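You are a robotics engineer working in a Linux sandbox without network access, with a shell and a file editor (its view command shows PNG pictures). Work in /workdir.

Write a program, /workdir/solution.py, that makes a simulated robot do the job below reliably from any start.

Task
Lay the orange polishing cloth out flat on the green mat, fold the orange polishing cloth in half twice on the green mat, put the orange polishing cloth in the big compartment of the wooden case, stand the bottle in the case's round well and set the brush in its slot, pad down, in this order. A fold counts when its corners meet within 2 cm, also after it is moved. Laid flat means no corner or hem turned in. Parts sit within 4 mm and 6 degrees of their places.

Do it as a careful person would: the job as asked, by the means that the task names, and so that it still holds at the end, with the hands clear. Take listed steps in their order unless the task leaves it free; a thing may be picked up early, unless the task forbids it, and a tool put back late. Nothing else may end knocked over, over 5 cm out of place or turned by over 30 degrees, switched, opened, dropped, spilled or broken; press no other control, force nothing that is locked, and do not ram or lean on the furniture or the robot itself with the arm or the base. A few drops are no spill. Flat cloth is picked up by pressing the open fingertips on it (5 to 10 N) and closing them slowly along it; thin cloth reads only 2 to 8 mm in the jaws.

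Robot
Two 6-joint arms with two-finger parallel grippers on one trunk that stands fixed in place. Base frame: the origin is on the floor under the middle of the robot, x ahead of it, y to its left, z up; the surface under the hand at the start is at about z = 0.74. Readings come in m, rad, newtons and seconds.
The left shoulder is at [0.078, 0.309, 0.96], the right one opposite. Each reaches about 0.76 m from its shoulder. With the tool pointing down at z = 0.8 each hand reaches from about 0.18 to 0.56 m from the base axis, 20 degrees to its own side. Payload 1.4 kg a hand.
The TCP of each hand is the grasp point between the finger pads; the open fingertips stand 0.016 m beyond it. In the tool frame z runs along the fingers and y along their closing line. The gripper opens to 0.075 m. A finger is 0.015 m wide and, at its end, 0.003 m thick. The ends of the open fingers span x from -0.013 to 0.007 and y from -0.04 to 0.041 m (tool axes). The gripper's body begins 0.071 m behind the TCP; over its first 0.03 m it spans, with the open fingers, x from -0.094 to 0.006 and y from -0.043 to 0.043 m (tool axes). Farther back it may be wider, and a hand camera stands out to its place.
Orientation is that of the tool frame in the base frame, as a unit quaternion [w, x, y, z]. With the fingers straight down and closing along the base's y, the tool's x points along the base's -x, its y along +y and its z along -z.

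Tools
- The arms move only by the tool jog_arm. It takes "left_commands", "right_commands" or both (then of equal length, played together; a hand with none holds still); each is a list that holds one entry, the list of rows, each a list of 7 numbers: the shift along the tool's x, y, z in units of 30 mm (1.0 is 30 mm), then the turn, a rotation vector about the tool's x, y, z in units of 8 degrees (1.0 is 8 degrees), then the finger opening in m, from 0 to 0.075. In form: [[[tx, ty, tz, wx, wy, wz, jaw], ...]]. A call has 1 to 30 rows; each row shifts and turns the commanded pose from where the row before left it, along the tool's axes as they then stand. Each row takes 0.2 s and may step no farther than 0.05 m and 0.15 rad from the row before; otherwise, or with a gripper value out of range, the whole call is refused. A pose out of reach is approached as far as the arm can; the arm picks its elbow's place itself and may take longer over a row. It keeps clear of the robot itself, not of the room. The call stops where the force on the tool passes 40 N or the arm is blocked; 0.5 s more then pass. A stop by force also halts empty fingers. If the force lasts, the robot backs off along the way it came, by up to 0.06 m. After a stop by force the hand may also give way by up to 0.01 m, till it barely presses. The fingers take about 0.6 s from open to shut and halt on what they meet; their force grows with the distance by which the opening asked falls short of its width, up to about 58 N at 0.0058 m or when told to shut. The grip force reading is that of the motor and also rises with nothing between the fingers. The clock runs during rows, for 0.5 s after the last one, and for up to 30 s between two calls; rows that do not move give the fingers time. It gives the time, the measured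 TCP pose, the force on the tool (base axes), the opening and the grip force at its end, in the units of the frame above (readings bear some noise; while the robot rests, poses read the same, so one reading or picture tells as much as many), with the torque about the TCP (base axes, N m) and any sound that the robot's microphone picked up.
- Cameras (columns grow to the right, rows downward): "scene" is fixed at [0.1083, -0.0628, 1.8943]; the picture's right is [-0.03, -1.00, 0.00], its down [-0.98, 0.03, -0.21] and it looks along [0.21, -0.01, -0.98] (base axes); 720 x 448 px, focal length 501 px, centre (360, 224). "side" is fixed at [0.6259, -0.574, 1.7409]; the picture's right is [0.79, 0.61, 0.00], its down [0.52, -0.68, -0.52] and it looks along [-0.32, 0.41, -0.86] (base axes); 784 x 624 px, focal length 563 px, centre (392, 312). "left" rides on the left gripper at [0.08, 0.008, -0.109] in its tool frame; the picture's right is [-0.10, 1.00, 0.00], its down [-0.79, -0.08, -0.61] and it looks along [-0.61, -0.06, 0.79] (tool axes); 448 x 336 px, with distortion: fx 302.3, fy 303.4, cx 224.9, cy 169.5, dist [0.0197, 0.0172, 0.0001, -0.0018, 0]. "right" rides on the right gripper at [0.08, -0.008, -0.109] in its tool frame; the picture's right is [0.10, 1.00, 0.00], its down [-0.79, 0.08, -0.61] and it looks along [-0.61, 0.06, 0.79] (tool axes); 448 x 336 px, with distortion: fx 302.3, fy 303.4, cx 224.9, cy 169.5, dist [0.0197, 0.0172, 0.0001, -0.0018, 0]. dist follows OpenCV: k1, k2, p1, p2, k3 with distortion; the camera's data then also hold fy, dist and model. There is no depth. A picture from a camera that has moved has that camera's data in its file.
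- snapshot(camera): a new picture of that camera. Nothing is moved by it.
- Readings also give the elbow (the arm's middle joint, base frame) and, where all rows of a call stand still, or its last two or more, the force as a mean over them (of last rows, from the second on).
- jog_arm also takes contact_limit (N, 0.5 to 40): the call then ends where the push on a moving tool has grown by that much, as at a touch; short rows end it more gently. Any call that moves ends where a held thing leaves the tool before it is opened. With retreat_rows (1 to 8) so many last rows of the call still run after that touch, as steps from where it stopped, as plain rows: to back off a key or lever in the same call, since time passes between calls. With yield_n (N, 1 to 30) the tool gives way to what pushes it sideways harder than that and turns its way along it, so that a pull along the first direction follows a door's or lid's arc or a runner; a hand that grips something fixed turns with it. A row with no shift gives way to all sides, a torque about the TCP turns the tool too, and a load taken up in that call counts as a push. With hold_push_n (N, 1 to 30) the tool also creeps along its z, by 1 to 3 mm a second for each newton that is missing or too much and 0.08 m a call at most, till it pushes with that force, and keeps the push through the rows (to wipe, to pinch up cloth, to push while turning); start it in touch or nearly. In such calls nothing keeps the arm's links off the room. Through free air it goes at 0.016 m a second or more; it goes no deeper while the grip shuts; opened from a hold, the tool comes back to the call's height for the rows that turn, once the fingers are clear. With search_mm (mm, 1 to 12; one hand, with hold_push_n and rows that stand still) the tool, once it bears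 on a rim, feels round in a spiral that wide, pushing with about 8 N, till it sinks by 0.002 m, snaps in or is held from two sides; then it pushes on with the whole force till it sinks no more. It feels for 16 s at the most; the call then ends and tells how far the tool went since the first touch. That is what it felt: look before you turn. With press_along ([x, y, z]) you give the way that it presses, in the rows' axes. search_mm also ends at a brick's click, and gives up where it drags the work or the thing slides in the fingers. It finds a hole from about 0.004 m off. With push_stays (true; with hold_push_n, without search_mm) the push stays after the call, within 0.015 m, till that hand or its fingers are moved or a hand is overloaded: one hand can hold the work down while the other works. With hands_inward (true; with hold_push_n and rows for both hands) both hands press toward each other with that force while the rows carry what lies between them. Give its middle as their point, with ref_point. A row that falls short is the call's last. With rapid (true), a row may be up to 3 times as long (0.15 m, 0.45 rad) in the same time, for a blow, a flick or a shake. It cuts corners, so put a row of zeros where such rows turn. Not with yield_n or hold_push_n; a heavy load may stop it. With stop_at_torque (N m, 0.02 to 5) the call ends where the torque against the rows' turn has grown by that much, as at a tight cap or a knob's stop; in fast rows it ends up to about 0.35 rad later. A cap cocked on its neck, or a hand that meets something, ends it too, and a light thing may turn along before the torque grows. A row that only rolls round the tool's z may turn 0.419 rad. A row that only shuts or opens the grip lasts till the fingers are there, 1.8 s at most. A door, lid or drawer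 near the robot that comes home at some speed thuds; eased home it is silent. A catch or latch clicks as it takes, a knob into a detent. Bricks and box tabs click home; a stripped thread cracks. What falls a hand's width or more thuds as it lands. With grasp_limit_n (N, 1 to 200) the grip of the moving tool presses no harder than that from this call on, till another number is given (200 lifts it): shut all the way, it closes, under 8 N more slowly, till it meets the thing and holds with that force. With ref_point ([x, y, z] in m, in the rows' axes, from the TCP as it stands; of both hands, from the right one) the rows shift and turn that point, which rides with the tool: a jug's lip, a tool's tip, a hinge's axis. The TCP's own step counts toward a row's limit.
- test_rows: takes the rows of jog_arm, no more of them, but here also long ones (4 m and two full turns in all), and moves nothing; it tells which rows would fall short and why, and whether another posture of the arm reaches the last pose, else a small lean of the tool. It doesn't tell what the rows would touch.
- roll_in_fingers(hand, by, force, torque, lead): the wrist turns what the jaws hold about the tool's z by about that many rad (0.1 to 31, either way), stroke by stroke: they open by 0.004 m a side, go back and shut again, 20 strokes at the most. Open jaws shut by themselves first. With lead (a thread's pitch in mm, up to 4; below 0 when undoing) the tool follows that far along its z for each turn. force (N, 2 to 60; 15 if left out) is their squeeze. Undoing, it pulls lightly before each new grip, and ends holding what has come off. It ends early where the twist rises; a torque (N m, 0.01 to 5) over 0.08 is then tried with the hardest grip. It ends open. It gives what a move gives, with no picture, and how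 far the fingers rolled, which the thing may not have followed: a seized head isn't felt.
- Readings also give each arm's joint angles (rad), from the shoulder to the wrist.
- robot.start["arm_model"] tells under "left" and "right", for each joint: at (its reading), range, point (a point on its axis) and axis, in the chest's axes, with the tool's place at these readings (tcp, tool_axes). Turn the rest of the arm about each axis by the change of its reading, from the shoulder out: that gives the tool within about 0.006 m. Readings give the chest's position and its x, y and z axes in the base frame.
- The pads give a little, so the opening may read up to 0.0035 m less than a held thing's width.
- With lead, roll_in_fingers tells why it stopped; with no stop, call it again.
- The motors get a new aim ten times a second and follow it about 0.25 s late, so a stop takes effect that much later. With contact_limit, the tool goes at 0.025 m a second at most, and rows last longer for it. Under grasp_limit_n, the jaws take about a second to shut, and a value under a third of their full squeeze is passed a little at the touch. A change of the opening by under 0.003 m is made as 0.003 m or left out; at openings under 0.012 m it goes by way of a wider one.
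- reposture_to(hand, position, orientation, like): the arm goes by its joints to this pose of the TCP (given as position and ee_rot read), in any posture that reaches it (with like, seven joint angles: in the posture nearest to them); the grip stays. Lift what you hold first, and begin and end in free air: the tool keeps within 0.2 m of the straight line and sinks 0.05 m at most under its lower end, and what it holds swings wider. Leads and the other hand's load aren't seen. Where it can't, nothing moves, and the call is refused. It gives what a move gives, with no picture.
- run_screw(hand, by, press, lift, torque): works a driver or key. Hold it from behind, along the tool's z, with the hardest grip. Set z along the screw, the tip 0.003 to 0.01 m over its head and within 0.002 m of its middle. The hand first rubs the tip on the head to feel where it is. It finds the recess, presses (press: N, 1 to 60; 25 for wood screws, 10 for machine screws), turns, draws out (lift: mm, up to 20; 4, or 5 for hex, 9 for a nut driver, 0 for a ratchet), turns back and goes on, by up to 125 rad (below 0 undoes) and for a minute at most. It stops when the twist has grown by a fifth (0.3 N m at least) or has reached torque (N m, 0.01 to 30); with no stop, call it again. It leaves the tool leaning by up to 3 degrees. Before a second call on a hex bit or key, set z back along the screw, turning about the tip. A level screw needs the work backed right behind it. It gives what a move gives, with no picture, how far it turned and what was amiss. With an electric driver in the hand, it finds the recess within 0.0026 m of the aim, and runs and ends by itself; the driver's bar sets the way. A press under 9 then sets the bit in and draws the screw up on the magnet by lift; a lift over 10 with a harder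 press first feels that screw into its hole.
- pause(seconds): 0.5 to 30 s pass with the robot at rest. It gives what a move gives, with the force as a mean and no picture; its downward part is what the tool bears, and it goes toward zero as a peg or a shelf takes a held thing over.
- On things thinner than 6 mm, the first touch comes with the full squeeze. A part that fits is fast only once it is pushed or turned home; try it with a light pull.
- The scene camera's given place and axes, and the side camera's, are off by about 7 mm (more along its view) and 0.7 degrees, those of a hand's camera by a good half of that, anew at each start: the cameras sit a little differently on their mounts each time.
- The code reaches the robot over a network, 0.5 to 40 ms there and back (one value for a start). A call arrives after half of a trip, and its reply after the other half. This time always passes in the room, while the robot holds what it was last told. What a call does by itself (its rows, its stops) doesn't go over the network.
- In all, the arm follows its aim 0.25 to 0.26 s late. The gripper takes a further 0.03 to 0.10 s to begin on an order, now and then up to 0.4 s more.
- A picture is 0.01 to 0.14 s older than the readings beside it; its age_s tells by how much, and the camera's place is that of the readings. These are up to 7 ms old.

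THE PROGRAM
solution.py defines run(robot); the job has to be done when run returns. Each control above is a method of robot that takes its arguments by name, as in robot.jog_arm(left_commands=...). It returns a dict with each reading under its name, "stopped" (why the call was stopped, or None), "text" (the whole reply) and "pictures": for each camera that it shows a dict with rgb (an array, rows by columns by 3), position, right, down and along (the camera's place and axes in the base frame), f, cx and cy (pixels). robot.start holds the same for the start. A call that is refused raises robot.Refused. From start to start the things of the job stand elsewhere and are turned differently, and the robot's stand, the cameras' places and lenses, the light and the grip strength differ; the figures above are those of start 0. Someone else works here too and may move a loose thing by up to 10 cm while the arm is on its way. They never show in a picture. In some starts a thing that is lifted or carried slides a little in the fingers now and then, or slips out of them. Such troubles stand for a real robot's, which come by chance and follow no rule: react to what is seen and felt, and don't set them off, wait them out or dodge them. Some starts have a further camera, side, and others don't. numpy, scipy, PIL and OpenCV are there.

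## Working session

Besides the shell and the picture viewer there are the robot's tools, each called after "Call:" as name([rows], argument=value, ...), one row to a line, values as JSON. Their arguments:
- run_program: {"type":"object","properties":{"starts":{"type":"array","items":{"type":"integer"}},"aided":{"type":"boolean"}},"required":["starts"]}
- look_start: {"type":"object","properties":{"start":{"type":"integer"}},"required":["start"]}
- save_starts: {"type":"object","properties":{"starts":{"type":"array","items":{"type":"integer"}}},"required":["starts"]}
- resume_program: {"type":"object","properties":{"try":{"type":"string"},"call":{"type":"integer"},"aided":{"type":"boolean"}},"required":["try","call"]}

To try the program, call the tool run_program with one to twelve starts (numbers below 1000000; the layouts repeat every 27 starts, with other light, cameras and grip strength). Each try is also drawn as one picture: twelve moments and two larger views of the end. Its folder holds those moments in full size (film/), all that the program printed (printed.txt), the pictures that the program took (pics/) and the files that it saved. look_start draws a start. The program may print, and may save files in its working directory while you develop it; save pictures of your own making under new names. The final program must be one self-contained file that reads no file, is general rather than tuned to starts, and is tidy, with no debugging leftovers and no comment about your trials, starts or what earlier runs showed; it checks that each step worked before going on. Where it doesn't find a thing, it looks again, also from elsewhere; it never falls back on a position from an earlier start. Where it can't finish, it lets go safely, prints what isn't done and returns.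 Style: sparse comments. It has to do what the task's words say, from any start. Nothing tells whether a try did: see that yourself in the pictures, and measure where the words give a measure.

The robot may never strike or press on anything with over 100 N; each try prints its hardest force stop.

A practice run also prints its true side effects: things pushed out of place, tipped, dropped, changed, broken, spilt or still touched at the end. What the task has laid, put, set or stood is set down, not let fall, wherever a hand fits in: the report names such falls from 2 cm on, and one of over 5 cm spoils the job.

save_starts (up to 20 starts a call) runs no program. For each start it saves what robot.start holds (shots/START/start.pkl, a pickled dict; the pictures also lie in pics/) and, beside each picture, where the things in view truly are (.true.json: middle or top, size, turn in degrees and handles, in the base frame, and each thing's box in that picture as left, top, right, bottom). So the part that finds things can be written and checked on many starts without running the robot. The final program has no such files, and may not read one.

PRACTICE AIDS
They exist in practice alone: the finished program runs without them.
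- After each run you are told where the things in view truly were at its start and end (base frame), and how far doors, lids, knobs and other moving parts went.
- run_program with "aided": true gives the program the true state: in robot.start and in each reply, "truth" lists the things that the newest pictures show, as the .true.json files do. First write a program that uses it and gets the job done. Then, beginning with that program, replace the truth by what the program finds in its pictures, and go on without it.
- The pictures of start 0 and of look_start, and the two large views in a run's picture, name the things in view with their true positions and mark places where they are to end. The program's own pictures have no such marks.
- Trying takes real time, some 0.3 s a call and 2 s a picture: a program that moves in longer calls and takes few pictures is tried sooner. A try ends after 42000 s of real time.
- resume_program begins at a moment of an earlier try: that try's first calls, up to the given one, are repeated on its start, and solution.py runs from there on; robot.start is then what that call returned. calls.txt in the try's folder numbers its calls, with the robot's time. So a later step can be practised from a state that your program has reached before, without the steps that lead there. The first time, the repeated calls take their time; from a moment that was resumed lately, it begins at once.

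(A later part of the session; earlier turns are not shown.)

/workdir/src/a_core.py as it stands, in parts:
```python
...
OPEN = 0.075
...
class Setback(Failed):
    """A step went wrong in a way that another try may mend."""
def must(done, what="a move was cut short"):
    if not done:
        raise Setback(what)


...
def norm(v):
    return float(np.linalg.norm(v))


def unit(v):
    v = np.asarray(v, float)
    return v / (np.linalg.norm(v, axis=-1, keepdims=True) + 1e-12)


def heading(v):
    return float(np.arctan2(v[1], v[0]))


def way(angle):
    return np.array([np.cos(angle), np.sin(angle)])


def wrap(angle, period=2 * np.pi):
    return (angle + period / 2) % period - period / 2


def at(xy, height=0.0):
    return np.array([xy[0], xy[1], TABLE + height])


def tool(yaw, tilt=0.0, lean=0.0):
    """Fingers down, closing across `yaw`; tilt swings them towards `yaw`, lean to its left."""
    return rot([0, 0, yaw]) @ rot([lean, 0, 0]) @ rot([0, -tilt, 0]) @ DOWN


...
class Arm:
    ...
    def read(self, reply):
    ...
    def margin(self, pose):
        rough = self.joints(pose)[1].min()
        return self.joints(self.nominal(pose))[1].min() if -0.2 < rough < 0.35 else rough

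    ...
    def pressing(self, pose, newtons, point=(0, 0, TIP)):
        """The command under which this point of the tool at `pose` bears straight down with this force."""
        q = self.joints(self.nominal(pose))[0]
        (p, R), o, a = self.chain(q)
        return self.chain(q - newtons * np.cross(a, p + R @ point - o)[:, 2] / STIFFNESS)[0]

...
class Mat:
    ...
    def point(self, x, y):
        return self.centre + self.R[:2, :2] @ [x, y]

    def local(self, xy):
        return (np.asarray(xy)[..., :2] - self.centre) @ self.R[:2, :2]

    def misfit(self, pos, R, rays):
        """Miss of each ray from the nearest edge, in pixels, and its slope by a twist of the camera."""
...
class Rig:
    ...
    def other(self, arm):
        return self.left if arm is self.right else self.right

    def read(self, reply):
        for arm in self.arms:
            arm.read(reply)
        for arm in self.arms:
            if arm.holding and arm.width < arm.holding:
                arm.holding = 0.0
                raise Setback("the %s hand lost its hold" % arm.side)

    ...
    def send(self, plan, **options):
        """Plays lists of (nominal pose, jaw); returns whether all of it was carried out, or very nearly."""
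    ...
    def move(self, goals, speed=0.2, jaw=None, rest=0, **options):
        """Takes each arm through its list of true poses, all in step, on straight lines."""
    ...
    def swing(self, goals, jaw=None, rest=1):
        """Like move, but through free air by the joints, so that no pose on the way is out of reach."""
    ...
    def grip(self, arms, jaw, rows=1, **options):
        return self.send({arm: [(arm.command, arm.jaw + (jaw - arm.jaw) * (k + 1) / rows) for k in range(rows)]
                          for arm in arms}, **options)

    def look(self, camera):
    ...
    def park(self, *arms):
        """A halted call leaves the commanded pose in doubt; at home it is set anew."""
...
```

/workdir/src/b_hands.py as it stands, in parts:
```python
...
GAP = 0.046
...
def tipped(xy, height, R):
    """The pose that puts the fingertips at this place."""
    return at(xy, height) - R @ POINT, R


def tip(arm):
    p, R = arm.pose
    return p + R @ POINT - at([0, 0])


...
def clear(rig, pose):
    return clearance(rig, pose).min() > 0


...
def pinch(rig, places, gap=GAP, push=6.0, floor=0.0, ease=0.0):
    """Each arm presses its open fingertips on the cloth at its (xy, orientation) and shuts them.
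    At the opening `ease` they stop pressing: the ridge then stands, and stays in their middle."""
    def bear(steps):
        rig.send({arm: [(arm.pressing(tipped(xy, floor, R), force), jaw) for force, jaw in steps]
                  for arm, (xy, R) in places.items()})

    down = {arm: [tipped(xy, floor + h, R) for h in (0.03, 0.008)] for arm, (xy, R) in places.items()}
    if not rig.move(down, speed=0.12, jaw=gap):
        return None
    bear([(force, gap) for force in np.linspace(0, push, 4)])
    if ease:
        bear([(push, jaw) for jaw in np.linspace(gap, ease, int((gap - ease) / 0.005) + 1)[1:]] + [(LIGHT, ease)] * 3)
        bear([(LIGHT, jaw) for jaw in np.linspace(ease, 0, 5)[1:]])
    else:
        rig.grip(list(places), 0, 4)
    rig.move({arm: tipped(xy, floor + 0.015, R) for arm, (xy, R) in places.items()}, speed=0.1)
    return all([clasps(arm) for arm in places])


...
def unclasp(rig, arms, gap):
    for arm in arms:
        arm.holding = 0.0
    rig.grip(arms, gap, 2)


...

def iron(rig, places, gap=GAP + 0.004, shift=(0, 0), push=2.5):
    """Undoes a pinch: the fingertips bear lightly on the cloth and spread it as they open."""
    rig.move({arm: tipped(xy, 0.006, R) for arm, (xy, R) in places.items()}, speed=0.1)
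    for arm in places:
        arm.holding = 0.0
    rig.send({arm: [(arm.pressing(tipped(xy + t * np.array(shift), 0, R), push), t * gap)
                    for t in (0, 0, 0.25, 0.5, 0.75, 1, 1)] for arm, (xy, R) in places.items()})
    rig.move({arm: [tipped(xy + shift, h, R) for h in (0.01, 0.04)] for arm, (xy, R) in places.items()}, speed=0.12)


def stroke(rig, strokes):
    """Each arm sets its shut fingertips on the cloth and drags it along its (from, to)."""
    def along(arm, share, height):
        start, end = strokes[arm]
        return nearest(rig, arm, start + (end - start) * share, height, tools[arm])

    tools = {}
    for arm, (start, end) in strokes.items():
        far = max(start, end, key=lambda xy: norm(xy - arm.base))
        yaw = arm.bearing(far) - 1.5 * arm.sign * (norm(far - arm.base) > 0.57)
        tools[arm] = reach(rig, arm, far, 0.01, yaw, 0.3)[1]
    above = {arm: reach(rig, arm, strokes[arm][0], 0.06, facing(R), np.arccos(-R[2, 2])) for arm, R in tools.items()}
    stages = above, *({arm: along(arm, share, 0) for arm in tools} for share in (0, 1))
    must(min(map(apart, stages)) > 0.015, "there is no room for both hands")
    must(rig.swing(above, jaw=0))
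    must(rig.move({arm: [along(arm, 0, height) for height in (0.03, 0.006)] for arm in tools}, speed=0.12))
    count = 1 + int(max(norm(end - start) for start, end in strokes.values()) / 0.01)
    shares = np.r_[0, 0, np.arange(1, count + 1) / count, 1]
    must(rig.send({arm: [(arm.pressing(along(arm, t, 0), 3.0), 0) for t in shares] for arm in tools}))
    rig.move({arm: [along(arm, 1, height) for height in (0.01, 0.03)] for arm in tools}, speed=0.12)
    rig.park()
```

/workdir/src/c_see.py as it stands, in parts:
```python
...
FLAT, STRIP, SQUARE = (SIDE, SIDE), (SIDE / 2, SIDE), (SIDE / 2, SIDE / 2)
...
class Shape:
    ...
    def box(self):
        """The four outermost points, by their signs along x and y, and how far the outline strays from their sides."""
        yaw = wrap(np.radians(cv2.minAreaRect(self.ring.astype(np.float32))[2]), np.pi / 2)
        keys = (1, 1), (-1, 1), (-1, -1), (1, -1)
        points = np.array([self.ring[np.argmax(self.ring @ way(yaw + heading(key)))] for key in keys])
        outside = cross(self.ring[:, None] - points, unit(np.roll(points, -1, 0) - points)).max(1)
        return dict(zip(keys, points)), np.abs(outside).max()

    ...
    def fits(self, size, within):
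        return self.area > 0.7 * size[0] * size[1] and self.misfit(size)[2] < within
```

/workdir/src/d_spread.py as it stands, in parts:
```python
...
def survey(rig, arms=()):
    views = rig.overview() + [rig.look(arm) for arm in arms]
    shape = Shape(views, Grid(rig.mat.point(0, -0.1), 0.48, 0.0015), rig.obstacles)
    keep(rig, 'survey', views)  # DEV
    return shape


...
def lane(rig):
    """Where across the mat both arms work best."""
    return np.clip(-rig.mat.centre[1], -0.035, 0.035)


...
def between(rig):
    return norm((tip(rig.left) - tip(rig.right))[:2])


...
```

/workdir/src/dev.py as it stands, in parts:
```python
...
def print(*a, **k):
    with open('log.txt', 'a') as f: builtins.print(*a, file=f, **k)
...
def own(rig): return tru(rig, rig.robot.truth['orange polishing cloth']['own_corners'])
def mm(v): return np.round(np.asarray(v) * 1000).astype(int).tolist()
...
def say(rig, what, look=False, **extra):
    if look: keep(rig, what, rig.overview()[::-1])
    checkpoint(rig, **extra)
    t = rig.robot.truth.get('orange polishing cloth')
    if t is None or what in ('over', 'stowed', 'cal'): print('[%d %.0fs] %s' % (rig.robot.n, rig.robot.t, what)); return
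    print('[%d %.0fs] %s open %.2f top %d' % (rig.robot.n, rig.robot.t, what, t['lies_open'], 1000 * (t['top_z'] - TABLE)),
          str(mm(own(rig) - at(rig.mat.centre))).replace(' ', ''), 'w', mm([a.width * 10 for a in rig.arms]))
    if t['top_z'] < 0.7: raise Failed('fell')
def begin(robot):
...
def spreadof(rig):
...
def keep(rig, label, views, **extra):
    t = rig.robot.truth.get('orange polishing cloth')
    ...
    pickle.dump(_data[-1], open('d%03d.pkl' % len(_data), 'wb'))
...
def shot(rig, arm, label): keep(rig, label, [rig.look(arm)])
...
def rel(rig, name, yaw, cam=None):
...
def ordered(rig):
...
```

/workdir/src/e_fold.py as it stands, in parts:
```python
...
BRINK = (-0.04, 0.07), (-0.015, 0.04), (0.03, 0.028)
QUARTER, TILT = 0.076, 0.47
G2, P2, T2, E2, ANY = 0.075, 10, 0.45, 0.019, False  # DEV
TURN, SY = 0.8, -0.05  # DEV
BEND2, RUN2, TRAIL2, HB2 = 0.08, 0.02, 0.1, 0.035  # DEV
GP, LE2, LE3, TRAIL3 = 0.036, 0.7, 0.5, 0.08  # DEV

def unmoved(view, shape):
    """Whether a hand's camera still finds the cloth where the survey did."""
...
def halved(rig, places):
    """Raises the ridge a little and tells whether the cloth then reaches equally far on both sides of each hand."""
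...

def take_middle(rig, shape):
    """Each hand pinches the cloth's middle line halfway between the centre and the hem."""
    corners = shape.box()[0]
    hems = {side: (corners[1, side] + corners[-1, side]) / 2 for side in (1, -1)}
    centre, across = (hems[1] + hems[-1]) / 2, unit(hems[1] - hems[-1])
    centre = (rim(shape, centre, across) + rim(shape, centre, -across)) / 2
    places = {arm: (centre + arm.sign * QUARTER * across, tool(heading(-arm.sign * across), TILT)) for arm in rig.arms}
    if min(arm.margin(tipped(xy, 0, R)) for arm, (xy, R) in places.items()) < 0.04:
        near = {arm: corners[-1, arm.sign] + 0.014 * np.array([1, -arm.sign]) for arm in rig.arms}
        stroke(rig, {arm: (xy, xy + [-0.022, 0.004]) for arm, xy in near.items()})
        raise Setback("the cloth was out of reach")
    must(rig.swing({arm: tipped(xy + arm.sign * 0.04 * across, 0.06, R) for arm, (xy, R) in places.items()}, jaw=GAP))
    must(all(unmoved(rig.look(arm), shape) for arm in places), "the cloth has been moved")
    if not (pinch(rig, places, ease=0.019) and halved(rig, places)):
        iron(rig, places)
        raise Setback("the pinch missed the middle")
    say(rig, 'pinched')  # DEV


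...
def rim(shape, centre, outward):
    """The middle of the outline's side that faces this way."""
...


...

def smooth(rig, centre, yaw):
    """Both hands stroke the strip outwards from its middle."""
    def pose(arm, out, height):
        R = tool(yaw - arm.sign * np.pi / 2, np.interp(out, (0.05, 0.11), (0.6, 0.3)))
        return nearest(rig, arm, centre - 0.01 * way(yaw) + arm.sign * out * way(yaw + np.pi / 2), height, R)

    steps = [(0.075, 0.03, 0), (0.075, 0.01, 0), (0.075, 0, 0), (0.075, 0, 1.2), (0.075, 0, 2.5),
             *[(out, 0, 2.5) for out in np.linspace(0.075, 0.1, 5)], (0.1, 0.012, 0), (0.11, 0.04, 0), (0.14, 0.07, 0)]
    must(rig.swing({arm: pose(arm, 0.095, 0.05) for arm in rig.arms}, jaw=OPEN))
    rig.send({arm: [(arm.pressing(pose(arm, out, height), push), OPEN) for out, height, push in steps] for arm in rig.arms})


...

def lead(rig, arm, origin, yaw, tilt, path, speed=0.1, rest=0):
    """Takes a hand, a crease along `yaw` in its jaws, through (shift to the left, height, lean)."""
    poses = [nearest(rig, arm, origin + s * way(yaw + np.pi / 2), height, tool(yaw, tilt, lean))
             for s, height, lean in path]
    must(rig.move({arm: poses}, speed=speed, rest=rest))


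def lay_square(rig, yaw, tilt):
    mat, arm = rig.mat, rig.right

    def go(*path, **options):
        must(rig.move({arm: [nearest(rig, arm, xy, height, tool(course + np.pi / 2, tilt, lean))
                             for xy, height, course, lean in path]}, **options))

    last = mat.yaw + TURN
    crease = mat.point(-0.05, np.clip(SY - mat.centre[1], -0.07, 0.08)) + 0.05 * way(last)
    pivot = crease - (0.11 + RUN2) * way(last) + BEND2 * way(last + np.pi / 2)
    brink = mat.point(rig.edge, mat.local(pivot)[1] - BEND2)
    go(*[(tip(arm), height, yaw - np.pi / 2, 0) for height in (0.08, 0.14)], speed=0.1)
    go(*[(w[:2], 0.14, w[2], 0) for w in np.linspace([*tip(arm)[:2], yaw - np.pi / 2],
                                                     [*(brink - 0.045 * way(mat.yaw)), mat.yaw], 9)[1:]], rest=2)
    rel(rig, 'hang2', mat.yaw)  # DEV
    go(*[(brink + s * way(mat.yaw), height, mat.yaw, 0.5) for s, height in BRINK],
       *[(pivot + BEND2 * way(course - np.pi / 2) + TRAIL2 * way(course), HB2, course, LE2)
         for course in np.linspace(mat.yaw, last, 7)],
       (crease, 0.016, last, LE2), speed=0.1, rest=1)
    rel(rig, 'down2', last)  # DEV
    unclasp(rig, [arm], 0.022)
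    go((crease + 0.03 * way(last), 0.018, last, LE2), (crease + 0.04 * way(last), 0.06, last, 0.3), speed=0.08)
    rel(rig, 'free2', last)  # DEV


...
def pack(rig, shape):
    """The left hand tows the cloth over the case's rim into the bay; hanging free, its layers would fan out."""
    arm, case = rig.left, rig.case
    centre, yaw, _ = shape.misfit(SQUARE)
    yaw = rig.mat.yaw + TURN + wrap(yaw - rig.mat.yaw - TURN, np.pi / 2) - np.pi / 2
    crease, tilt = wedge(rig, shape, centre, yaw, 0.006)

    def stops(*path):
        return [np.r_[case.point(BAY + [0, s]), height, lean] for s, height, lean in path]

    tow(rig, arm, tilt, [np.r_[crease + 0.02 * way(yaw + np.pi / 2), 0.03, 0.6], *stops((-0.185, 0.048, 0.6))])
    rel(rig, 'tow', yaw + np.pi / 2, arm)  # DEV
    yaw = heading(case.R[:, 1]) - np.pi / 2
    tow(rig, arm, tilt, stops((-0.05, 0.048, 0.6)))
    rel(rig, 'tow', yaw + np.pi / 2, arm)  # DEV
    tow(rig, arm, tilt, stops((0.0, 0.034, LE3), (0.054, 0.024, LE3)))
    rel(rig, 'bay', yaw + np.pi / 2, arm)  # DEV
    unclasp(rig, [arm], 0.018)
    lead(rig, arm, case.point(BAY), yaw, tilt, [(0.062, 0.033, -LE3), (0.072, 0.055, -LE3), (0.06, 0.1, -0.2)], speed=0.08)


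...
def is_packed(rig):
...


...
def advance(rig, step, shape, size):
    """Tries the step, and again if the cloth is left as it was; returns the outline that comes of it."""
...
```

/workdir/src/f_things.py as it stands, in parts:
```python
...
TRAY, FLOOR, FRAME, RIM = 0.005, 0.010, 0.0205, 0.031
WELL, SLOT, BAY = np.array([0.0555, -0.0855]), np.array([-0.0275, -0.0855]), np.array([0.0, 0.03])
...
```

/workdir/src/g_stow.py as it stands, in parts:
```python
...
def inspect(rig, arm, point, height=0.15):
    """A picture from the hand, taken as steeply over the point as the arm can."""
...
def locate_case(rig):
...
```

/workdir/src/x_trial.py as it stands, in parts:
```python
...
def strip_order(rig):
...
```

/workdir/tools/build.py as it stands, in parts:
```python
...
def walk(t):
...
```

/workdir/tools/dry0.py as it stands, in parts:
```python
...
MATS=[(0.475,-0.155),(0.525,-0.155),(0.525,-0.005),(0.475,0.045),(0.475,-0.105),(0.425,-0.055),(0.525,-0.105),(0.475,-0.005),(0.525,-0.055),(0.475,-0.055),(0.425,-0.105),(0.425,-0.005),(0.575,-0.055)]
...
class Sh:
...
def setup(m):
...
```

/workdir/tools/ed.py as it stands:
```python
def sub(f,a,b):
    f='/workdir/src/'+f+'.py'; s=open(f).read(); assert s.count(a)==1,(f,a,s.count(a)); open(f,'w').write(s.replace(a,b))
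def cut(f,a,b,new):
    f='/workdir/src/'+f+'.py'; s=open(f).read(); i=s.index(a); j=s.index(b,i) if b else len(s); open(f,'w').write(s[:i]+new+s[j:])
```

```bash
cd /workdir && cp -r src src_bak_200 && python3 - <<'EOF'
exec(open('tools/ed.py').read())
cut('e_fold','def take_middle','def rim','''def take_middle(rig, shape, grip):
    """Both hands pinch the cloth's middle line, each on its own side."""
    corners = shape.box()[0]
    hems = {side: (corners[1, side] + corners[-1, side]) / 2 for side in (1, -1)}
    centre, across = (hems[1] + hems[-1]) / 2, unit(hems[1] - hems[-1])
    if grip is DOUBLE:
        across = way(shape.misfit(STRIP[::-1])[1] + np.pi / 2)
        centre = np.mean([rim(shape, centre, way(heading(across) + side * np.pi / 2)) for side in (1, -1)], 0)
    centre = (rim(shape, centre, across) + rim(shape, centre, -across)) / 2
    places = {arm: (centre + arm.sign * out * across, tool(heading(-arm.sign * across), tilt))
              for arm, out, tilt in zip(rig.arms, grip.outs, grip.tilts)}
    if min(arm.margin(tipped(xy, 0, R)) for arm, (xy, R) in places.items()) < 0.04:
        near = {arm: corners[-1, arm.sign] + 0.014 * np.array([1, -arm.sign]) for arm in rig.arms}
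        stroke(rig, {arm: (xy, xy + [-0.022, 0.004]) for arm, xy in near.items()})
        raise Setback("the cloth was out of reach")
    above = {arm: tipped(centre + arm.sign * 0.116 * across, 0.06, R) for arm, (xy, R) in places.items()}
    must(rig.swing(above, jaw=grip.gap))
    must(all(unmoved(rig.look(arm), shape) for arm in places), "the cloth has been moved")
    c0 = own(rig)[rig.order]  # DEV
    good = pinch(rig, places, grip.gap, grip.push, ease=0.019) and (halved(rig, places) or ANY and grip is DOUBLE)
    if grip is DOUBLE: print('  [%d] shut2 g%d p%d tilt 0' % (rig.robot.n, grip.gap * 1000, grip.push), *[str(mm(x)).replace(' ', '') for x in ((c0[:, :2] - centre) @ way(heading(across) + np.pi / 2), (own(rig)[rig.order] - c0)[:, :2] @ way(heading(across) + np.pi / 2), (own(rig)[rig.order] - c0)[:, :2] @ across)], 'w', mm(rig.left.width * 10) * 100 + mm(rig.right.width * 10))  # DEV
    if not good:
        iron(rig, places, min(grip.gap + 0.004, OPEN), 0.4 * grip.push)
        raise Setback("the pinch missed the middle")
    say(rig, 'pinched')  # DEV


def fold(rig, shape, grip, crease):
    """Both hands lift the cloth by its middle line and draw it over the table's edge, one half on the other."""
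    mat = rig.mat
    take_middle(rig, shape, grip)
    gap, (x, y) = between(rig), mat.local((tip(rig.left) + tip(rig.right)) / 2)

    def go(path, y=lane(rig), **options):
        poses = {arm: [tipped(mat.point(x, y + arm.sign * gap / 2), height, tool(mat.yaw - arm.sign * np.pi / 2, tilt))
                       for x, height in path] for arm, tilt in zip(rig.arms, grip.tilts)}
        must(rig.move(poses, **options) or not rig.left.holding)

    go([(x - 0.01, 0.06), (x - 0.06, 0.14)], y, speed=0.1)
    go([(rig.edge - 0.045, 0.14)], rest=2)
    if grip is DOUBLE: rel(rig, 'hang2', mat.yaw); shot(rig, rig.left, 'f')  # DEV
    go([*[(rig.edge + s, height) for s, height in BRINK], (crease - 0.015, 0.02), (crease, 0.008)], speed=0.12, rest=1)
    if grip is DOUBLE: rel(rig, 'down2', mat.yaw); shot(rig, rig.left, 'f')  # DEV
    rig.left.holding = rig.right.holding = 0.0
    go([(crease + 0.012, 0.008)], speed=0.06, jaw=0.02, rest=2)
    go([(crease + 0.022 + grip.gap / 2, 0.01), (crease + 0.032 + grip.gap / 2, 0.05)], speed=0.06, jaw=OPEN)
    if grip is DOUBLE: rel(rig, 'free2', mat.yaw)  # DEV
    gap = 0.23
    go([(crease, 0.08)])


def fold_once(rig, shape):
    if rig.robot.truth: ordered(rig)  # DEV
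    fold(rig, shape, SINGLE, np.clip(rig.mat.local([0.48, 0])[0], -0.005, 0.05) - 0.015)


def turn(rig, shape):
    """The right hand's open fingertips bear on the strip and turn it a quarter round, its crease to the left."""
    def pose(share, height):
        *xy, yaw = first + share * (last - first)
        return tipped(xy, height, tool(yaw, 0.45))

    arm, first = rig.right, np.hstack(shape.misfit(STRIP)[:2])
    last = np.r_[rig.mat.point(np.interp(norm(rig.mat.centre - rig.left.base), (0.58, 0.62), (-0.015, -0.03)), lane(rig)), rig.mat.yaw + np.pi / 2]
    must(rig.swing({arm: pose(0, 0.07)}, jaw=OPEN) and unmoved(rig.look(arm), shape), "the cloth has been moved")
    must(rig.move({arm: [pose(0, height) for height in (0.03, 0.006)]}, speed=0.12))
    rig.send({arm: [(arm.pressing(pose(share, 0), 5), OPEN) for share in np.r_[0, 0, np.linspace(0, 1, 18), 1]]})
    rig.move({arm: [pose(1, height) for height in (0.01, 0.04)]}, speed=0.12)
    rel(rig, 'turned', rig.mat.yaw)  # DEV


def fold_twice(rig, shape):
    fold(rig, shape, DOUBLE, -0.01)


''')
cut('e_fold','def smooth','def lead','')
cut('e_fold','def lay_square','def tow','')
sub('e_fold','QUARTER, TILT = 0.076, 0.47\n','''Grip = namedtuple("Grip", "outs tilts gap push")
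SINGLE, DOUBLE = Grip((0.076, 0.076), (0.47, 0.47), GAP, 6), Grip((0.05, 0.046), (0.47, 0.65), OPEN, 10)
''')
sub('e_fold','TURN, SY = 0.8, -0.05  # DEV\nBEND2, RUN2, TRAIL2, HB2 = 0.08, 0.02, 0.1, 0.035  # DEV\n','')
sub('e_fold','''    yaw = rig.mat.yaw + TURN + wrap(yaw - rig.mat.yaw - TURN, np.pi / 2) - np.pi / 2
''','')
EOF
head -20 src/a_core.py
```

```text
"""Spread, fold and pack the polishing cloth, then stow the bottle and the brush."""
import re
from contextlib import suppress
from itertools import chain, product

import cv2
import numpy as np
from scipy import ndimage as ndi
from scipy.optimize import least_squares
from scipy.spatial import ConvexHull
from scipy.spatial.transform import Rotation

TABLE = 0.74
MAT_HALF = np.array([0.15, 0.18])
OPEN = 0.075
TIP = 0.016
UP = np.array([0.0, 0.0, 1.0])
DOWN = np.diag([-1.0, 1.0, -1.0])
```

```bash
cd /workdir && grep -n "iron(" src/[a-h]_*.py; python3 - <<'EOF'
exec(open('tools/ed.py').read())
sub('a_core','import re\n','import re\nfrom collections import namedtuple\n')
cut('b_hands','def iron','def stroke','''def iron(rig, places, gap, push):
    """Undoes a pinch: the fingertips bear lightly on the cloth and spread it as they open."""
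    rig.move({arm: tipped(xy, 0.006, R) for arm, (xy, R) in places.items()}, speed=0.1)
    for arm in places:
        arm.holding = 0.0
    rig.send({arm: [(arm.pressing(tipped(xy, 0, R), push), t * gap) for t in (0, 0, 0.25, 0.5, 0.75, 1, 1)]
              for arm, (xy, R) in places.items()})
    rig.move({arm: [tipped(xy, h, R) for h in (0.01, 0.04)] for arm, (xy, R) in places.items()}, speed=0.12)


''')
EOF
cat > src/exp90.py <<'EOF'
def closeup(rig, arm, xy, floor, label):
    keep(rig, label, [inspect(rig, arm, at(xy, floor), 0.13)]); rig.park(arm)
def main(robot):
    global LIMIT, ANY
    LIMIT, ANY = 900, True
    rig = begin(robot); shape = survey(rig); strip_order(rig); say(rig, 'strip')
    shape = advance(rig, turn, shape, STRIP)
    must(shape.fits(STRIP[::-1], 0.02))
    shape = advance(rig, fold_twice, shape, STRIP[::-1])
    rig.right.jaw = OPEN; closeup(rig, rig.right, shape.centre, 0, 'sq')
    must(int(spreadof(rig).split('/')[0]) < 32, 'bad')
    locate_case(rig)
    advance(rig, pack, shape, SQUARE)
    say(rig, 'PACKED %s %s' % (is_packed(rig), spreadof(rig)))
    closeup(rig, rig.left, rig.case.point(BAY), FLOOR, 'pk')
EOF
python3 tools/build.py $(cat tools/ALL) x_trial exp90 @196_start12:146 @198_start27:151 @198_start28:153
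```

```text
src/b_hands.py:186:def iron(rig, places, gap=GAP + 0.004, shift=(0, 0), push=2.5):
src/e_fold.py:60:        iron(rig, places, min(grip.gap + 0.004, OPEN), 0.4 * grip.push)
UNDEFINED smooth in trial
```

Call:
resume_program(try="196_start12", call=146, aided=true)

```text
start 12: the program ran to its end; ended at 326 s after 76 calls; force stops 0; side effects: none; picture: runs/201_start12/film.png
truly, at the start (base frame, m): orange polishing cloth middle [0.416, -0.271, 0.757], its own corners [[0.419, -0.165, 0.741], [0.415, -0.247, 0.741], [0.467, -0.361, 0.741], [0.456, -0.253, 0.741]], 25% lying open; green mat top [0.475, -0.005, 0.74], turned -90.0 degrees; big compartment of the wooden case top [0.435, 0.348, 0.75], turned -90.0 degrees; cleaner bottle middle [0.472, 0.583, 0.789], turned -25.0 degrees; record brush middle [0.399, 0.482, 0.76], turned -81.0 degrees; cleaning job tray middle [0.435, 0.36, 0.747], turned -90.0 degrees; wooden case middle [0.435, 0.318, 0.758], turned -90.0 degrees
truly, at the end (base frame, m): orange polishing cloth middle [0.423, 0.3, 0.762], its own corners [[0.382, 0.196, 0.78], [0.376, 0.205, 0.772], [0.382, 0.286, 0.751], [0.386, 0.282, 0.751]], 34% lying open; green mat top [0.475, -0.005, 0.74], turned -90.0 degrees; big compartment of the wooden case top [0.435, 0.348, 0.75], turned -90.0 degrees; cleaner bottle middle [0.472, 0.583, 0.789], turned -25.0 degrees; record brush middle [0.399, 0.482, 0.76], turned -81.0 degrees; cleaning job tray middle [0.435, 0.36, 0.747], turned -90.0 degrees; wooden case middle [0.435, 0.318, 0.758], turned -90.0 degrees; channel one fader middle [0.435, -0.647, 0.789], slid to 0.0 (shut 0.0, open 0.07); channel two fader middle [0.431, -0.678, 0.789],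 slid to 0.008 (shut 0.0, open 0.07); channel three fader middle [0.416, -0.705, 0.789], slid to 0.004 (shut 0.0, open 0.07); channel four fader middle [0.401, -0.731, 0.789], slid to 0.0 (shut 0.0, open 0.07); channel five fader middle [0.397, -0.762, 0.789], slid to 0.008 (shut 0.0, open 0.07); channel six fader middle [0.382, -0.788, 0.789], slid to 0.004 (shut 0.0, open 0.07); effect fader middle [0.367, -0.814, 0.789], slid to 0.0 (shut 0.0, open 0.07)
truly, parts that move: channel one fader slides from 0 (shut) to 70 (open) mm: 0 at the start, 0 to 0 on the way, 0 at the end; channel two fader slides from 0 (shut) to 70 (open) mm: 8 at the start, 8 to 8 on the way, 8 at the end; channel three fader slides from 0 (shut) to 70 (open) mm: 4 at the start, 4 to 4 on the way, 4 at the end; channel four fader slides from 0 (shut) to 70 (open) mm: 0 at the start, 0 to 0 on the way, 0 at the end; channel five fader slides from 0 (shut) to 70 (open) mm: 8 at the start, 8 to 8 on the way, 8 at the end; channel six fader slides from 0 (shut) to 70 (open) mm: 4 at the start, 4 to 4 on the way, 4 at the end; effect fader slides from 0 (shut) to 70 (open) mm: 0 at the start, 0 to 0 on the way, 0 at the end
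```

```bash
cd /workdir; cut -c1-170 runs/201_start12/log.txt; G=1 python3 tools/fp.py f,sq,pk,tent,survey 5 320 201_start12
```

```text
[151 228s] strip open 0.50 top 14 [[-117,-124,1],[-121,-116,1],[-116,135,11],[-115,128,1]] w [249, 249]
  [157] turned 256/256 [[-6,0,10],[237,-38,0],[247,-37,0]] b [-150, -34, 1]
[162 246s] turn [71, 67, 67] open 0.51 top 12 [[97,-71,1],[87,-72,1],[-156,-34,11],[-150,-34,1]] w [249, 246]
   spread 256/256 extents [127, 259] yaw -0.17
   ! stopped 169 row 3 (right hand): the held thing left the tool; the commanded pose is now the ['pinch', 'bear', 'send'] [-0.3, -0.2, 1.2] [0.5, 1.9, -0.6] [0.4599, 0.0
  [173] tent l [102, 91] true [] [] w 21
  [174] tent r [99, 103] true [88, 85, -89, -102] [-23, -21, -17, -17] w 27
  [174] shut2 g75 p10 tilt 0 [124,129,-116,-126] [-38,-41,28,24] [-7,-7,2,1] w 2127
[174 264s] pinched open 0.37 top 59 [[73,-67,1],[60,-66,1],[-116,-47,11],[-113,-46,1]] w [21, 27]
  [177] hang2  44/53 [[-24,-8,4],[15,13,-7],[13,16,-25]] b [-239, -60, 53]
  [180] down2  24/25 [[-7,-1,8],[16,5,0],[-4,8,0]] b [-96, -64, 1]
  [184] free2  19/19 [[-4,0,11],[10,2,0],[-9,6,0]] b [-89, -61, 1]
[192 284s] fold_twice [108, 126, 17] open 0.24 top 24 [[-98,-55,1],[-79,-59,1],[-93,-61,12],[-89,-61,1]] w [249, 249]
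   spread 19/19 extents [132, 128] yaw 0.04
  [204] wedged 0.00 w30 19/19 [[0,4,10],[2,-10,0],[6,9,0]] b [-89, -61, 1]
  [206] tow    78/79 [[2,5,8],[-64,-37,-3],[-64,-20,-3]] b [-97, 63, 4]
  [208] tow    92/95 [[3,6,3],[-83,2,-17],[-89,7,-21]] b [-90, 185, 22]
  [210] bay    90/95 [[4,4,0],[-77,10,21],[-86,4,29]] b [-89, 287, 11]
[217 321s] pack [279, 180, 121] open 0.34 top 42 [[-93,201,40],[-99,210,32],[-93,291,11],[-89,287,11]] w [246, 246]
   spread 90/95 extents [142, 17] yaw -0.12
   bay 90/95 62 [146, 226] [81, 164]
[219 322s] PACKED False 90/95 open 0.34 top 42 [[-93,201,40],[-99,210,32],[-93,291,11],[-89,287,11]] w [750, 246]
```

View /workdir/view/t.png

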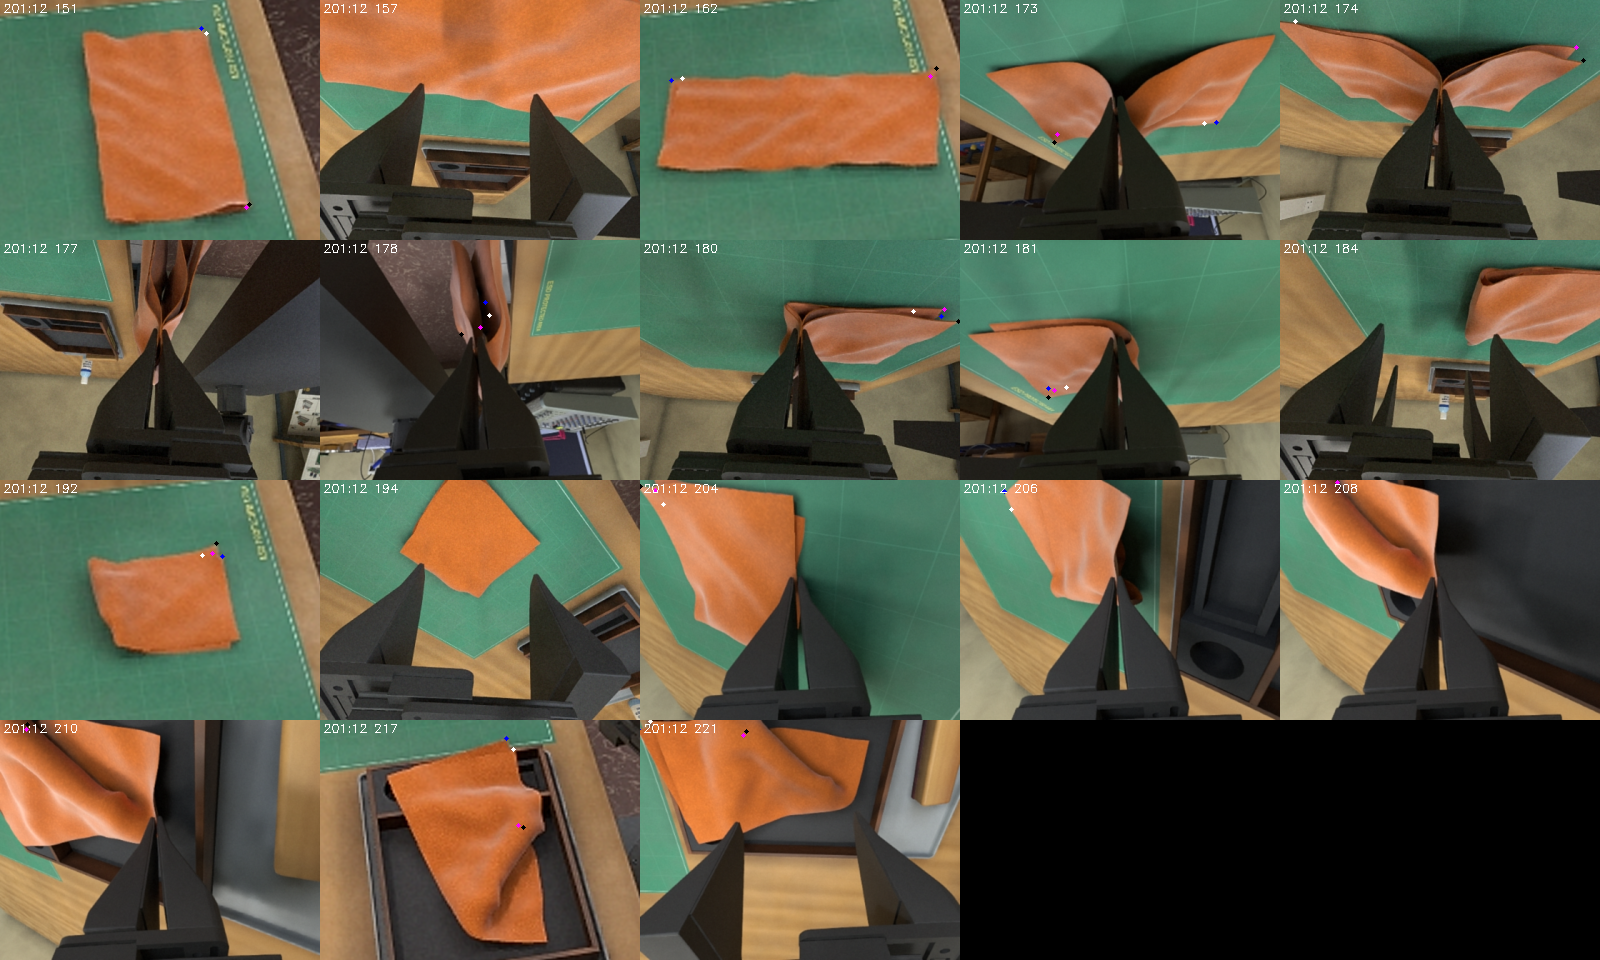

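```bash
cd /workdir && S=0.22 G=1 python3 tools/fp.py f,sq,survey 3 520 201_start12:180:204
```

```text
(no output)
```

View /workdir/view/t.png

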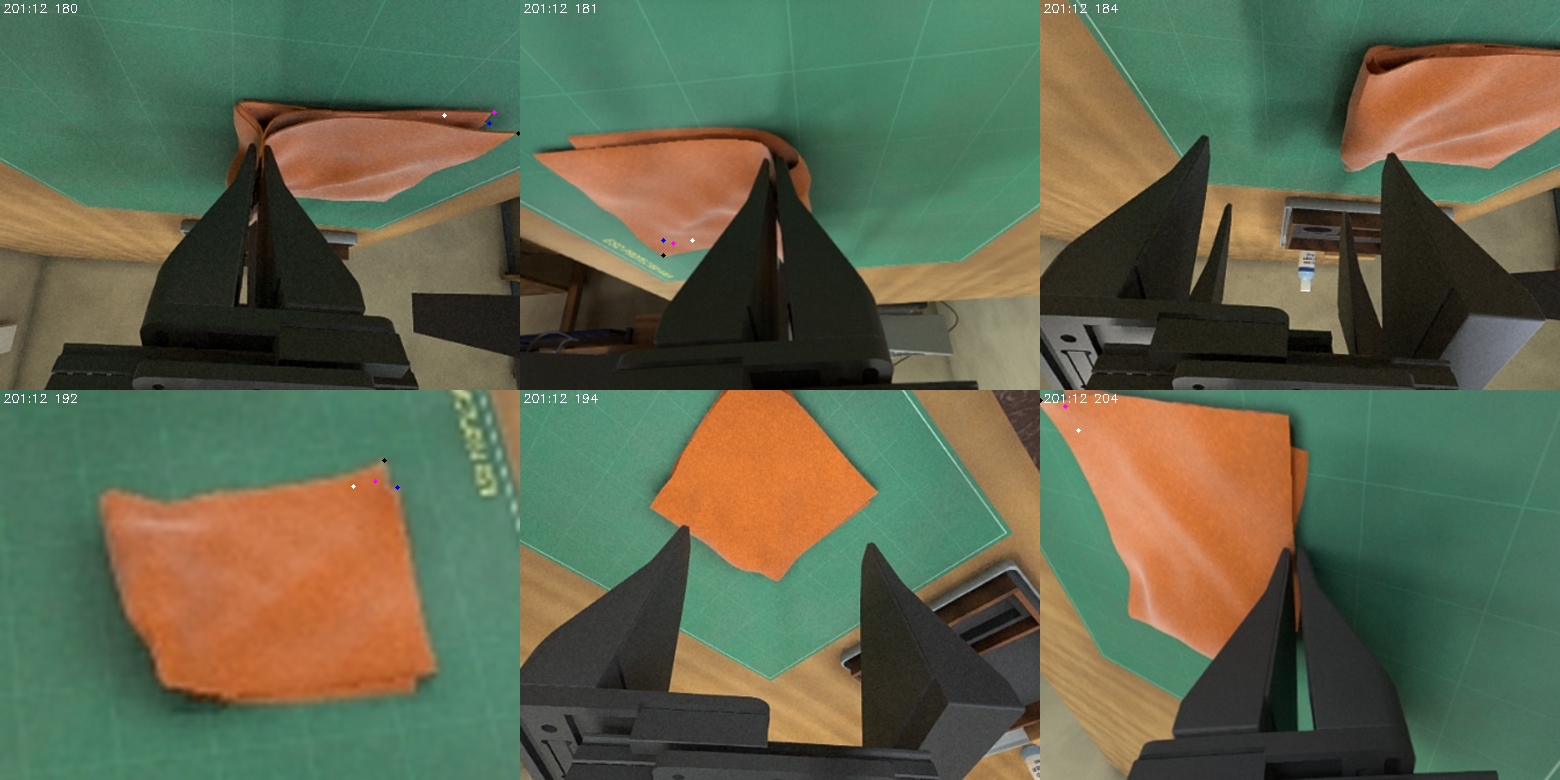

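```bash
cd /workdir && python3 - <<'EOF'
exec(open('tools/ed.py').read())
cut('e_fold','def fold(rig','def rim','''def fold(rig, shape, grip, crease):
    """Both hands lift the cloth by its middle line and draw it over the table's edge, one half on the other.
    They lean the way they go, for a sharp bend at the fingertips would stagger the layers."""
    mat = rig.mat
    take_middle(rig, shape, grip)
    gap, (x, y) = between(rig) + TAUT, mat.local((tip(rig.left) + tip(rig.right)) / 2)

    def abreast(x, y, height, most):
        for lean in np.linspace(most, 0, 10):
            poses = {arm: tipped(mat.point(x, y + arm.sign * gap / 2), height,
                                 tool(mat.yaw - arm.sign * np.pi / 2, tilt, -arm.sign * lean))
                     for arm, tilt in zip(rig.arms, grip.tilts)}
            if all(arm.margin(pose) > 0.1 and clear(rig, pose) for arm, pose in poses.items()):
                break
        leans.append('%.1f' % lean)  # DEV
        return poses

    def go(path, y=lane(rig), lean=grip.lean, **options):
        stops = [abreast(x, y, height, lean) for x, height in path]
        must(rig.move({arm: [stop[arm] for stop in stops] for arm in rig.arms}, **options) or not rig.left.holding)

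    leans, tag = [], '12'[grip is DOUBLE]  # DEV
    go([(x - 0.01, 0.06), (x - 0.06, 0.14)], y, 0, speed=0.1)
    go([(rig.edge - 0.045, 0.14)], lean=0, rest=2)
    rel(rig, 'hang' + tag, mat.yaw)  # DEV
    brink = [(rig.edge + s, height) for s, height in BRINK]
    if grip.lean:
        go([*brink, *[(x, 0.03) for x in np.linspace(brink[-1][0], crease, 6)[1:]]], speed=0.12, rest=1)
        rel(rig, 'down' + tag, mat.yaw)  # DEV
        unclasp(rig, rig.arms, 0.022)
        go([(crease + 0.02, 0.03), (crease + 0.04, 0.035), (crease + 0.045, 0.06)], speed=0.08)
    else:
        go([*brink, (crease - 0.015, 0.02), (crease, 0.008)], speed=0.12, rest=1)
        rig.left.holding = rig.right.holding = 0.0
        go([(crease + 0.012, 0.008)], speed=0.06, jaw=0.02, rest=2)
        go([(crease + 0.022 + grip.gap / 2, 0.01), (crease + 0.032 + grip.gap / 2, 0.05)], speed=0.06, jaw=OPEN)
    rel(rig, 'free' + tag, mat.yaw); print('   leans', *leans[3:])  # DEV
    gap = 0.23
    go([(crease, 0.08)], lean=0)


def fold_once(rig, shape):
    if rig.robot.truth: ordered(rig)  # DEV
    fold(rig, shape, SINGLE, np.clip(rig.mat.local([0.48, 0])[0], -0.005, 0.05) - 0.015)


def turn(rig, shape, size, place, turns=np.pi / 2):
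    """The right hand's open fingertips bear on the folded cloth and turn it a quarter round, its crease to the left."""
    def pose(share, height):
        *xy, yaw = first + share * (last - first)
        return tipped(xy, height, tool(yaw, 0.45))

    arm, first = rig.right, np.hstack(shape.misfit(size)[:2])
    last = np.r_[rig.mat.point(*place), rig.mat.yaw + turns]
    must(rig.swing({arm: pose(0, 0.07)}, jaw=OPEN) and unmoved(rig.look(arm), shape), "the cloth has been moved")
    must(rig.move({arm: [pose(0, height) for height in (0.03, 0.006)]}, speed=0.12))
    rig.send({arm: [(arm.pressing(pose(share, 0), 4), OPEN) for share in np.r_[0, 0, np.linspace(0, 1.07, 19), 1.07, 1]]})
    rig.move({arm: [pose(1, height) for height in (0.01, 0.04)]}, speed=0.12)
    rel(rig, 'turned', rig.mat.yaw)  # DEV


def turn_strip(rig, shape):
    turn(rig, shape, STRIP, (np.interp(norm(rig.mat.centre - rig.left.base), (0.58, 0.62), (-0.015, -0.03)), lane(rig)))


def turn_square(rig, shape):
    turn(rig, shape, SQUARE, (-0.045, lane(rig)))


def fold_twice(rig, shape):
    fold(rig, shape, DOUBLE, -0.03)


''')
sub('e_fold','''Grip = namedtuple("Grip", "outs tilts gap push")
SINGLE, DOUBLE = Grip((0.076, 0.076), (0.47, 0.47), GAP, 6), Grip((0.05, 0.046), (0.47, 0.65), OPEN, 10)
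''','''Grip = namedtuple("Grip", "outs tilts gap push ease lean")
SINGLE = Grip((0.076, 0.076), (0.47, 0.47), GAP, 6, 0.019, 0)
DOUBLE = Grip((0.05, 0.046), (0.47, 0.65), OPEN, 10, 0.019, 0.9)
TAUT = 0.0  # DEV
''')
sub('e_fold','grip.push, ease=0.019)','grip.push, ease=grip.ease)')
sub('e_fold',"shut2 g%d p%d tilt 0' % (rig.robot.n, grip.gap * 1000, grip.push)","shut2 g%d e%d tilt 0' % (rig.robot.n, grip.gap * 1000, grip.ease * 1000)")
sub('b_hands','''    else:
        rig.grip(list(places), 0, 4)
''','''    else:
        rig.grip(list(places), 0, 4 if gap < 0.061 and push < 9 else 12)
''')
EOF
cat > src/exp90.py <<'EOF'
def closeup(rig, arm, xy, floor, label):
    keep(rig, label, [inspect(rig, arm, at(xy, floor), 0.13)]); rig.park(arm)
def strip_order(rig):
    c = own(rig); l = [int(i) for i in np.argsort(-c[:, 1])]
    top = l[0] if c[l[0], 2] > c[l[1], 2] else l[1]; bot = l[0] + l[1] - top
    rig.order = [bot, top, (2 * top - bot) % 4, (2 * bot - top) % 4]
def main(robot):
    global LIMIT, ANY, DOUBLE
    LIMIT, ANY = 900, True
    DOUBLE = DOUBLE._replace(ease=0)
    rig = begin(robot); shape = survey(rig); strip_order(rig); say(rig, 'strip')
    shape = advance(rig, turn_strip, shape, STRIP)
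    must(shape.fits(STRIP[::-1], 0.02))
    shape = advance(rig, fold_twice, shape, STRIP[::-1])
    must(int(spreadof(rig).split('/')[0]) < 40, 'bad')
    shape = advance(rig, turn_square, shape, SQUARE)
    locate_case(rig)
    advance(rig, pack, shape, SQUARE)
    say(rig, 'PACKED %s %s' % (is_packed(rig), spreadof(rig)))
    closeup(rig, rig.left, rig.case.point(BAY), FLOOR, 'pk')
EOF
cat > tools/dry9.py <<'EOF'
exec(open('/workdir/tools/dry0.py').read())
def rel(rig,name,*a): say(rig,name)
def take_middle(rig,shape,g):
    rig.swing({a:tipped(rig.mat.point(-0.02,lane(rig)+a.sign*o),0.03,tool(-a.sign*np.pi/2,t)) for a,o,t in zip(rig.arms,g.outs,g.tilts)}); cur.clear()
for m in MATS:
    rig=setup(m); rig.edge=-0.185
    turn_strip(rig,Sh(rig.mat.point(-0.06,lane(rig)),0,STRIP)); rig.park(); cur.clear()
    fold_twice(rig,None); rig.park(); say(rig,'park')
    turn_square(rig,Sh(rig.mat.point(-0.06,lane(rig)),0,SQUARE))
    builtins.print(m,' '.join('%s %.2f/%d%s'%(w.strip()[:2],min(a,b),1000*c,'' if d else '!') for w,a,b,c,d in log),*notes)
EOF
python3 tools/dry9.py; python3 tools/build.py $(cat tools/ALL) exp90 @196_start12:146 @198_start27:151 @198_start28:153
```

```text
(0.475, -0.155) tu 0.39/428 ha 0.28/24 do 0.17/24 fr 0.01/24 pa 0.19/69 tu 0.39/428 leans 0.9 0.8 0.6 0.5 0.4 0.3 0.2 0.1 0.0 0.0 0.0
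(0.525, -0.155) tu 0.38/439 ha 0.08/62 do 0.13/80 fr -0.22/80 pa 0.00/119 tu 0.38/439 leans 0.7 0.7 0.5 0.4 0.3 0.2 0.1 0.0 0.0 0.0 0.0
(0.525, -0.005) tu 0.14/324 ha 0.40/24 do 0.11/24 fr 0.09/24 pa 0.25/69 tu 0.35/324 leans 0.8 0.8 0.6 0.6 0.5 0.4 0.2 0.1 0.1 0.0 0.0
(0.475, 0.045) tu 0.35/305 ha 0.72/24 do 0.11/24 fr 0.12/24 pa 0.31/69 tu 0.35/305 leans 0.9 0.9 0.8 0.7 0.6 0.6 0.5 0.4 0.3 0.2 0.2
(0.475, -0.105) tu 0.37/381 ha 0.49/24 do 0.10/24 fr 0.11/24 pa 0.31/69 tu 0.37/381 leans 0.9 0.8 0.6 0.6 0.6 0.4 0.3 0.2 0.1 0.1 0.0
(0.425, -0.055) tu 0.36/318 ha 0.56/24 do 0.24/24 fr 0.10/24 pa 0.31/69 tu 0.36/318 leans 0.9 0.8 0.6 0.6 0.6 0.6 0.6 0.5 0.5 0.4 0.3
(0.525, -0.105) tu 0.36/391 ha 0.18/24 do 0.10/24 fr -0.13/24 pa 0.05/69 tu 0.36/391 leans 0.8 0.7 0.6 0.4 0.3 0.2 0.1 0.0 0.0 0.0 0.0
(0.475, -0.005) tu 0.35/314 ha 0.72/24 do 0.11/24 fr 0.11/24 pa 0.31/69 tu 0.35/314 leans 0.9 0.8 0.6 0.6 0.6 0.6 0.5 0.4 0.3 0.2 0.1
(0.525, -0.055) tu 0.22/343 ha 0.35/24 do 0.10/24 fr 0.04/24 pa 0.20/69 tu 0.35/343 leans 0.8 0.8 0.6 0.5 0.4 0.3 0.2 0.1 0.0 0.0 0.0
(0.475, -0.055) tu 0.36/334 ha 0.66/24 do 0.22/24 fr 0.11/24 pa 0.31/69 tu 0.36/334 leans 0.9 0.8 0.6 0.6 0.6 0.5 0.4 0.3 0.2 0.2 0.1
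(0.425, -0.105) tu 0.38/366 ha 0.48/24 do 0.10/24 fr 0.10/24 pa 0.31/69 tu 0.38/366 leans 0.9 0.8 0.6 0.6 0.6 0.6 0.6 0.4 0.4 0.3 0.2
(0.425, -0.005) tu 0.36/299 ha 0.60/24 do 0.11/24 fr 0.11/24 pa 0.31/57 tu 0.36/299 leans 0.9 0.8 0.6 0.6 0.6 0.6 0.6 0.6 0.5 0.4 0.4
(0.575, -0.055) tu -0.04/357 ha 0.06/39 do 0.07/47 fr -0.32/47 pa -0.08/102 tu 0.07/357 leans 0.6 0.6 0.5 0.3 0.2 0.1 0.0 0.0 0.0 0.0 0.0
```

Call:
resume_program(try="196_start12", call=146, aided=true)

```text
start 12: the program ran to its end; ended at 318 s after 68 calls; force stops 0; side effects: none; picture: runs/202_start12/film.png
truly, at the start (base frame, m): orange polishing cloth middle [0.416, -0.271, 0.757], its own corners [[0.419, -0.165, 0.741], [0.415, -0.247, 0.741], [0.467, -0.361, 0.741], [0.456, -0.253, 0.741]], 25% lying open; green mat top [0.475, -0.005, 0.74], turned -90.0 degrees; big compartment of the wooden case top [0.435, 0.348, 0.75], turned -90.0 degrees; cleaner bottle middle [0.472, 0.583, 0.789], turned -25.0 degrees; record brush middle [0.399, 0.482, 0.76], turned -81.0 degrees; cleaning job tray middle [0.435, 0.36, 0.747], turned -90.0 degrees; wooden case middle [0.435, 0.318, 0.758], turned -90.0 degrees
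truly, at the end (base frame, m): orange polishing cloth middle [0.417, -0.005, 0.745], its own corners [[0.343, -0.048, 0.741], [0.359, -0.057, 0.741], [0.356, -0.066, 0.751], [0.36, -0.065, 0.742]], 26% lying open; green mat top [0.475, -0.005, 0.74], turned -90.0 degrees; big compartment of the wooden case top [0.435, 0.348, 0.75], turned -90.0 degrees; cleaner bottle middle [0.472, 0.583, 0.789], turned -25.0 degrees; record brush middle [0.399, 0.482, 0.76], turned -81.0 degrees; cleaning job tray middle [0.435, 0.36, 0.747], turned -90.0 degrees; wooden case middle [0.435, 0.318, 0.758], turned -90.0 degrees; channel one fader middle [0.435, -0.647, 0.789], slid to 0.0 (shut 0.0, open 0.07); channel two fader middle [0.431, -0.678, 0.789], slid to 0.008 (shut 0.0, open 0.07); channel three fader middle [0.416, -0.705, 0.789], slid to 0.004 (shut 0.0, open 0.07); channel four fader middle [0.401, -0.731, 0.789], slid to 0.0 (shut 0.0, open 0.07); channel five fader middle [0.397, -0.762, 0.789], slid to 0.008 (shut 0.0, open 0.07); channel six fader middle [0.382, -0.788, 0.789], slid to 0.004 (shut 0.0, open 0.07); effect fader middle [0.367, -0.814, 0.789], slid to 0.0 (shut 0.0, open 0.07)
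truly, parts that move: channel one fader slides from 0 (shut) to 70 (open) mm: 0 at the start, 0 to 0 on the way, 0 at the end; channel two fader slides from 0 (shut) to 70 (open) mm: 8 at the start, 8 to 8 on the way, 8 at the end; channel three fader slides from 0 (shut) to 70 (open) mm: 4 at the start, 4 to 4 on the way, 4 at the end; channel four fader slides from 0 (shut) to 70 (open) mm: 0 at the start, 0 to 0 on the way, 0 at the end; channel five fader slides from 0 (shut) to 70 (open) mm: 8 at the start, 8 to 8 on the way, 8 at the end; channel six fader slides from 0 (shut) to 70 (open) mm: 4 at the start, 4 to 4 on the way, 4 at the end; effect fader slides from 0 (shut) to 70 (open) mm: 0 at the start, 0 to 0 on the way, 0 at the end
```

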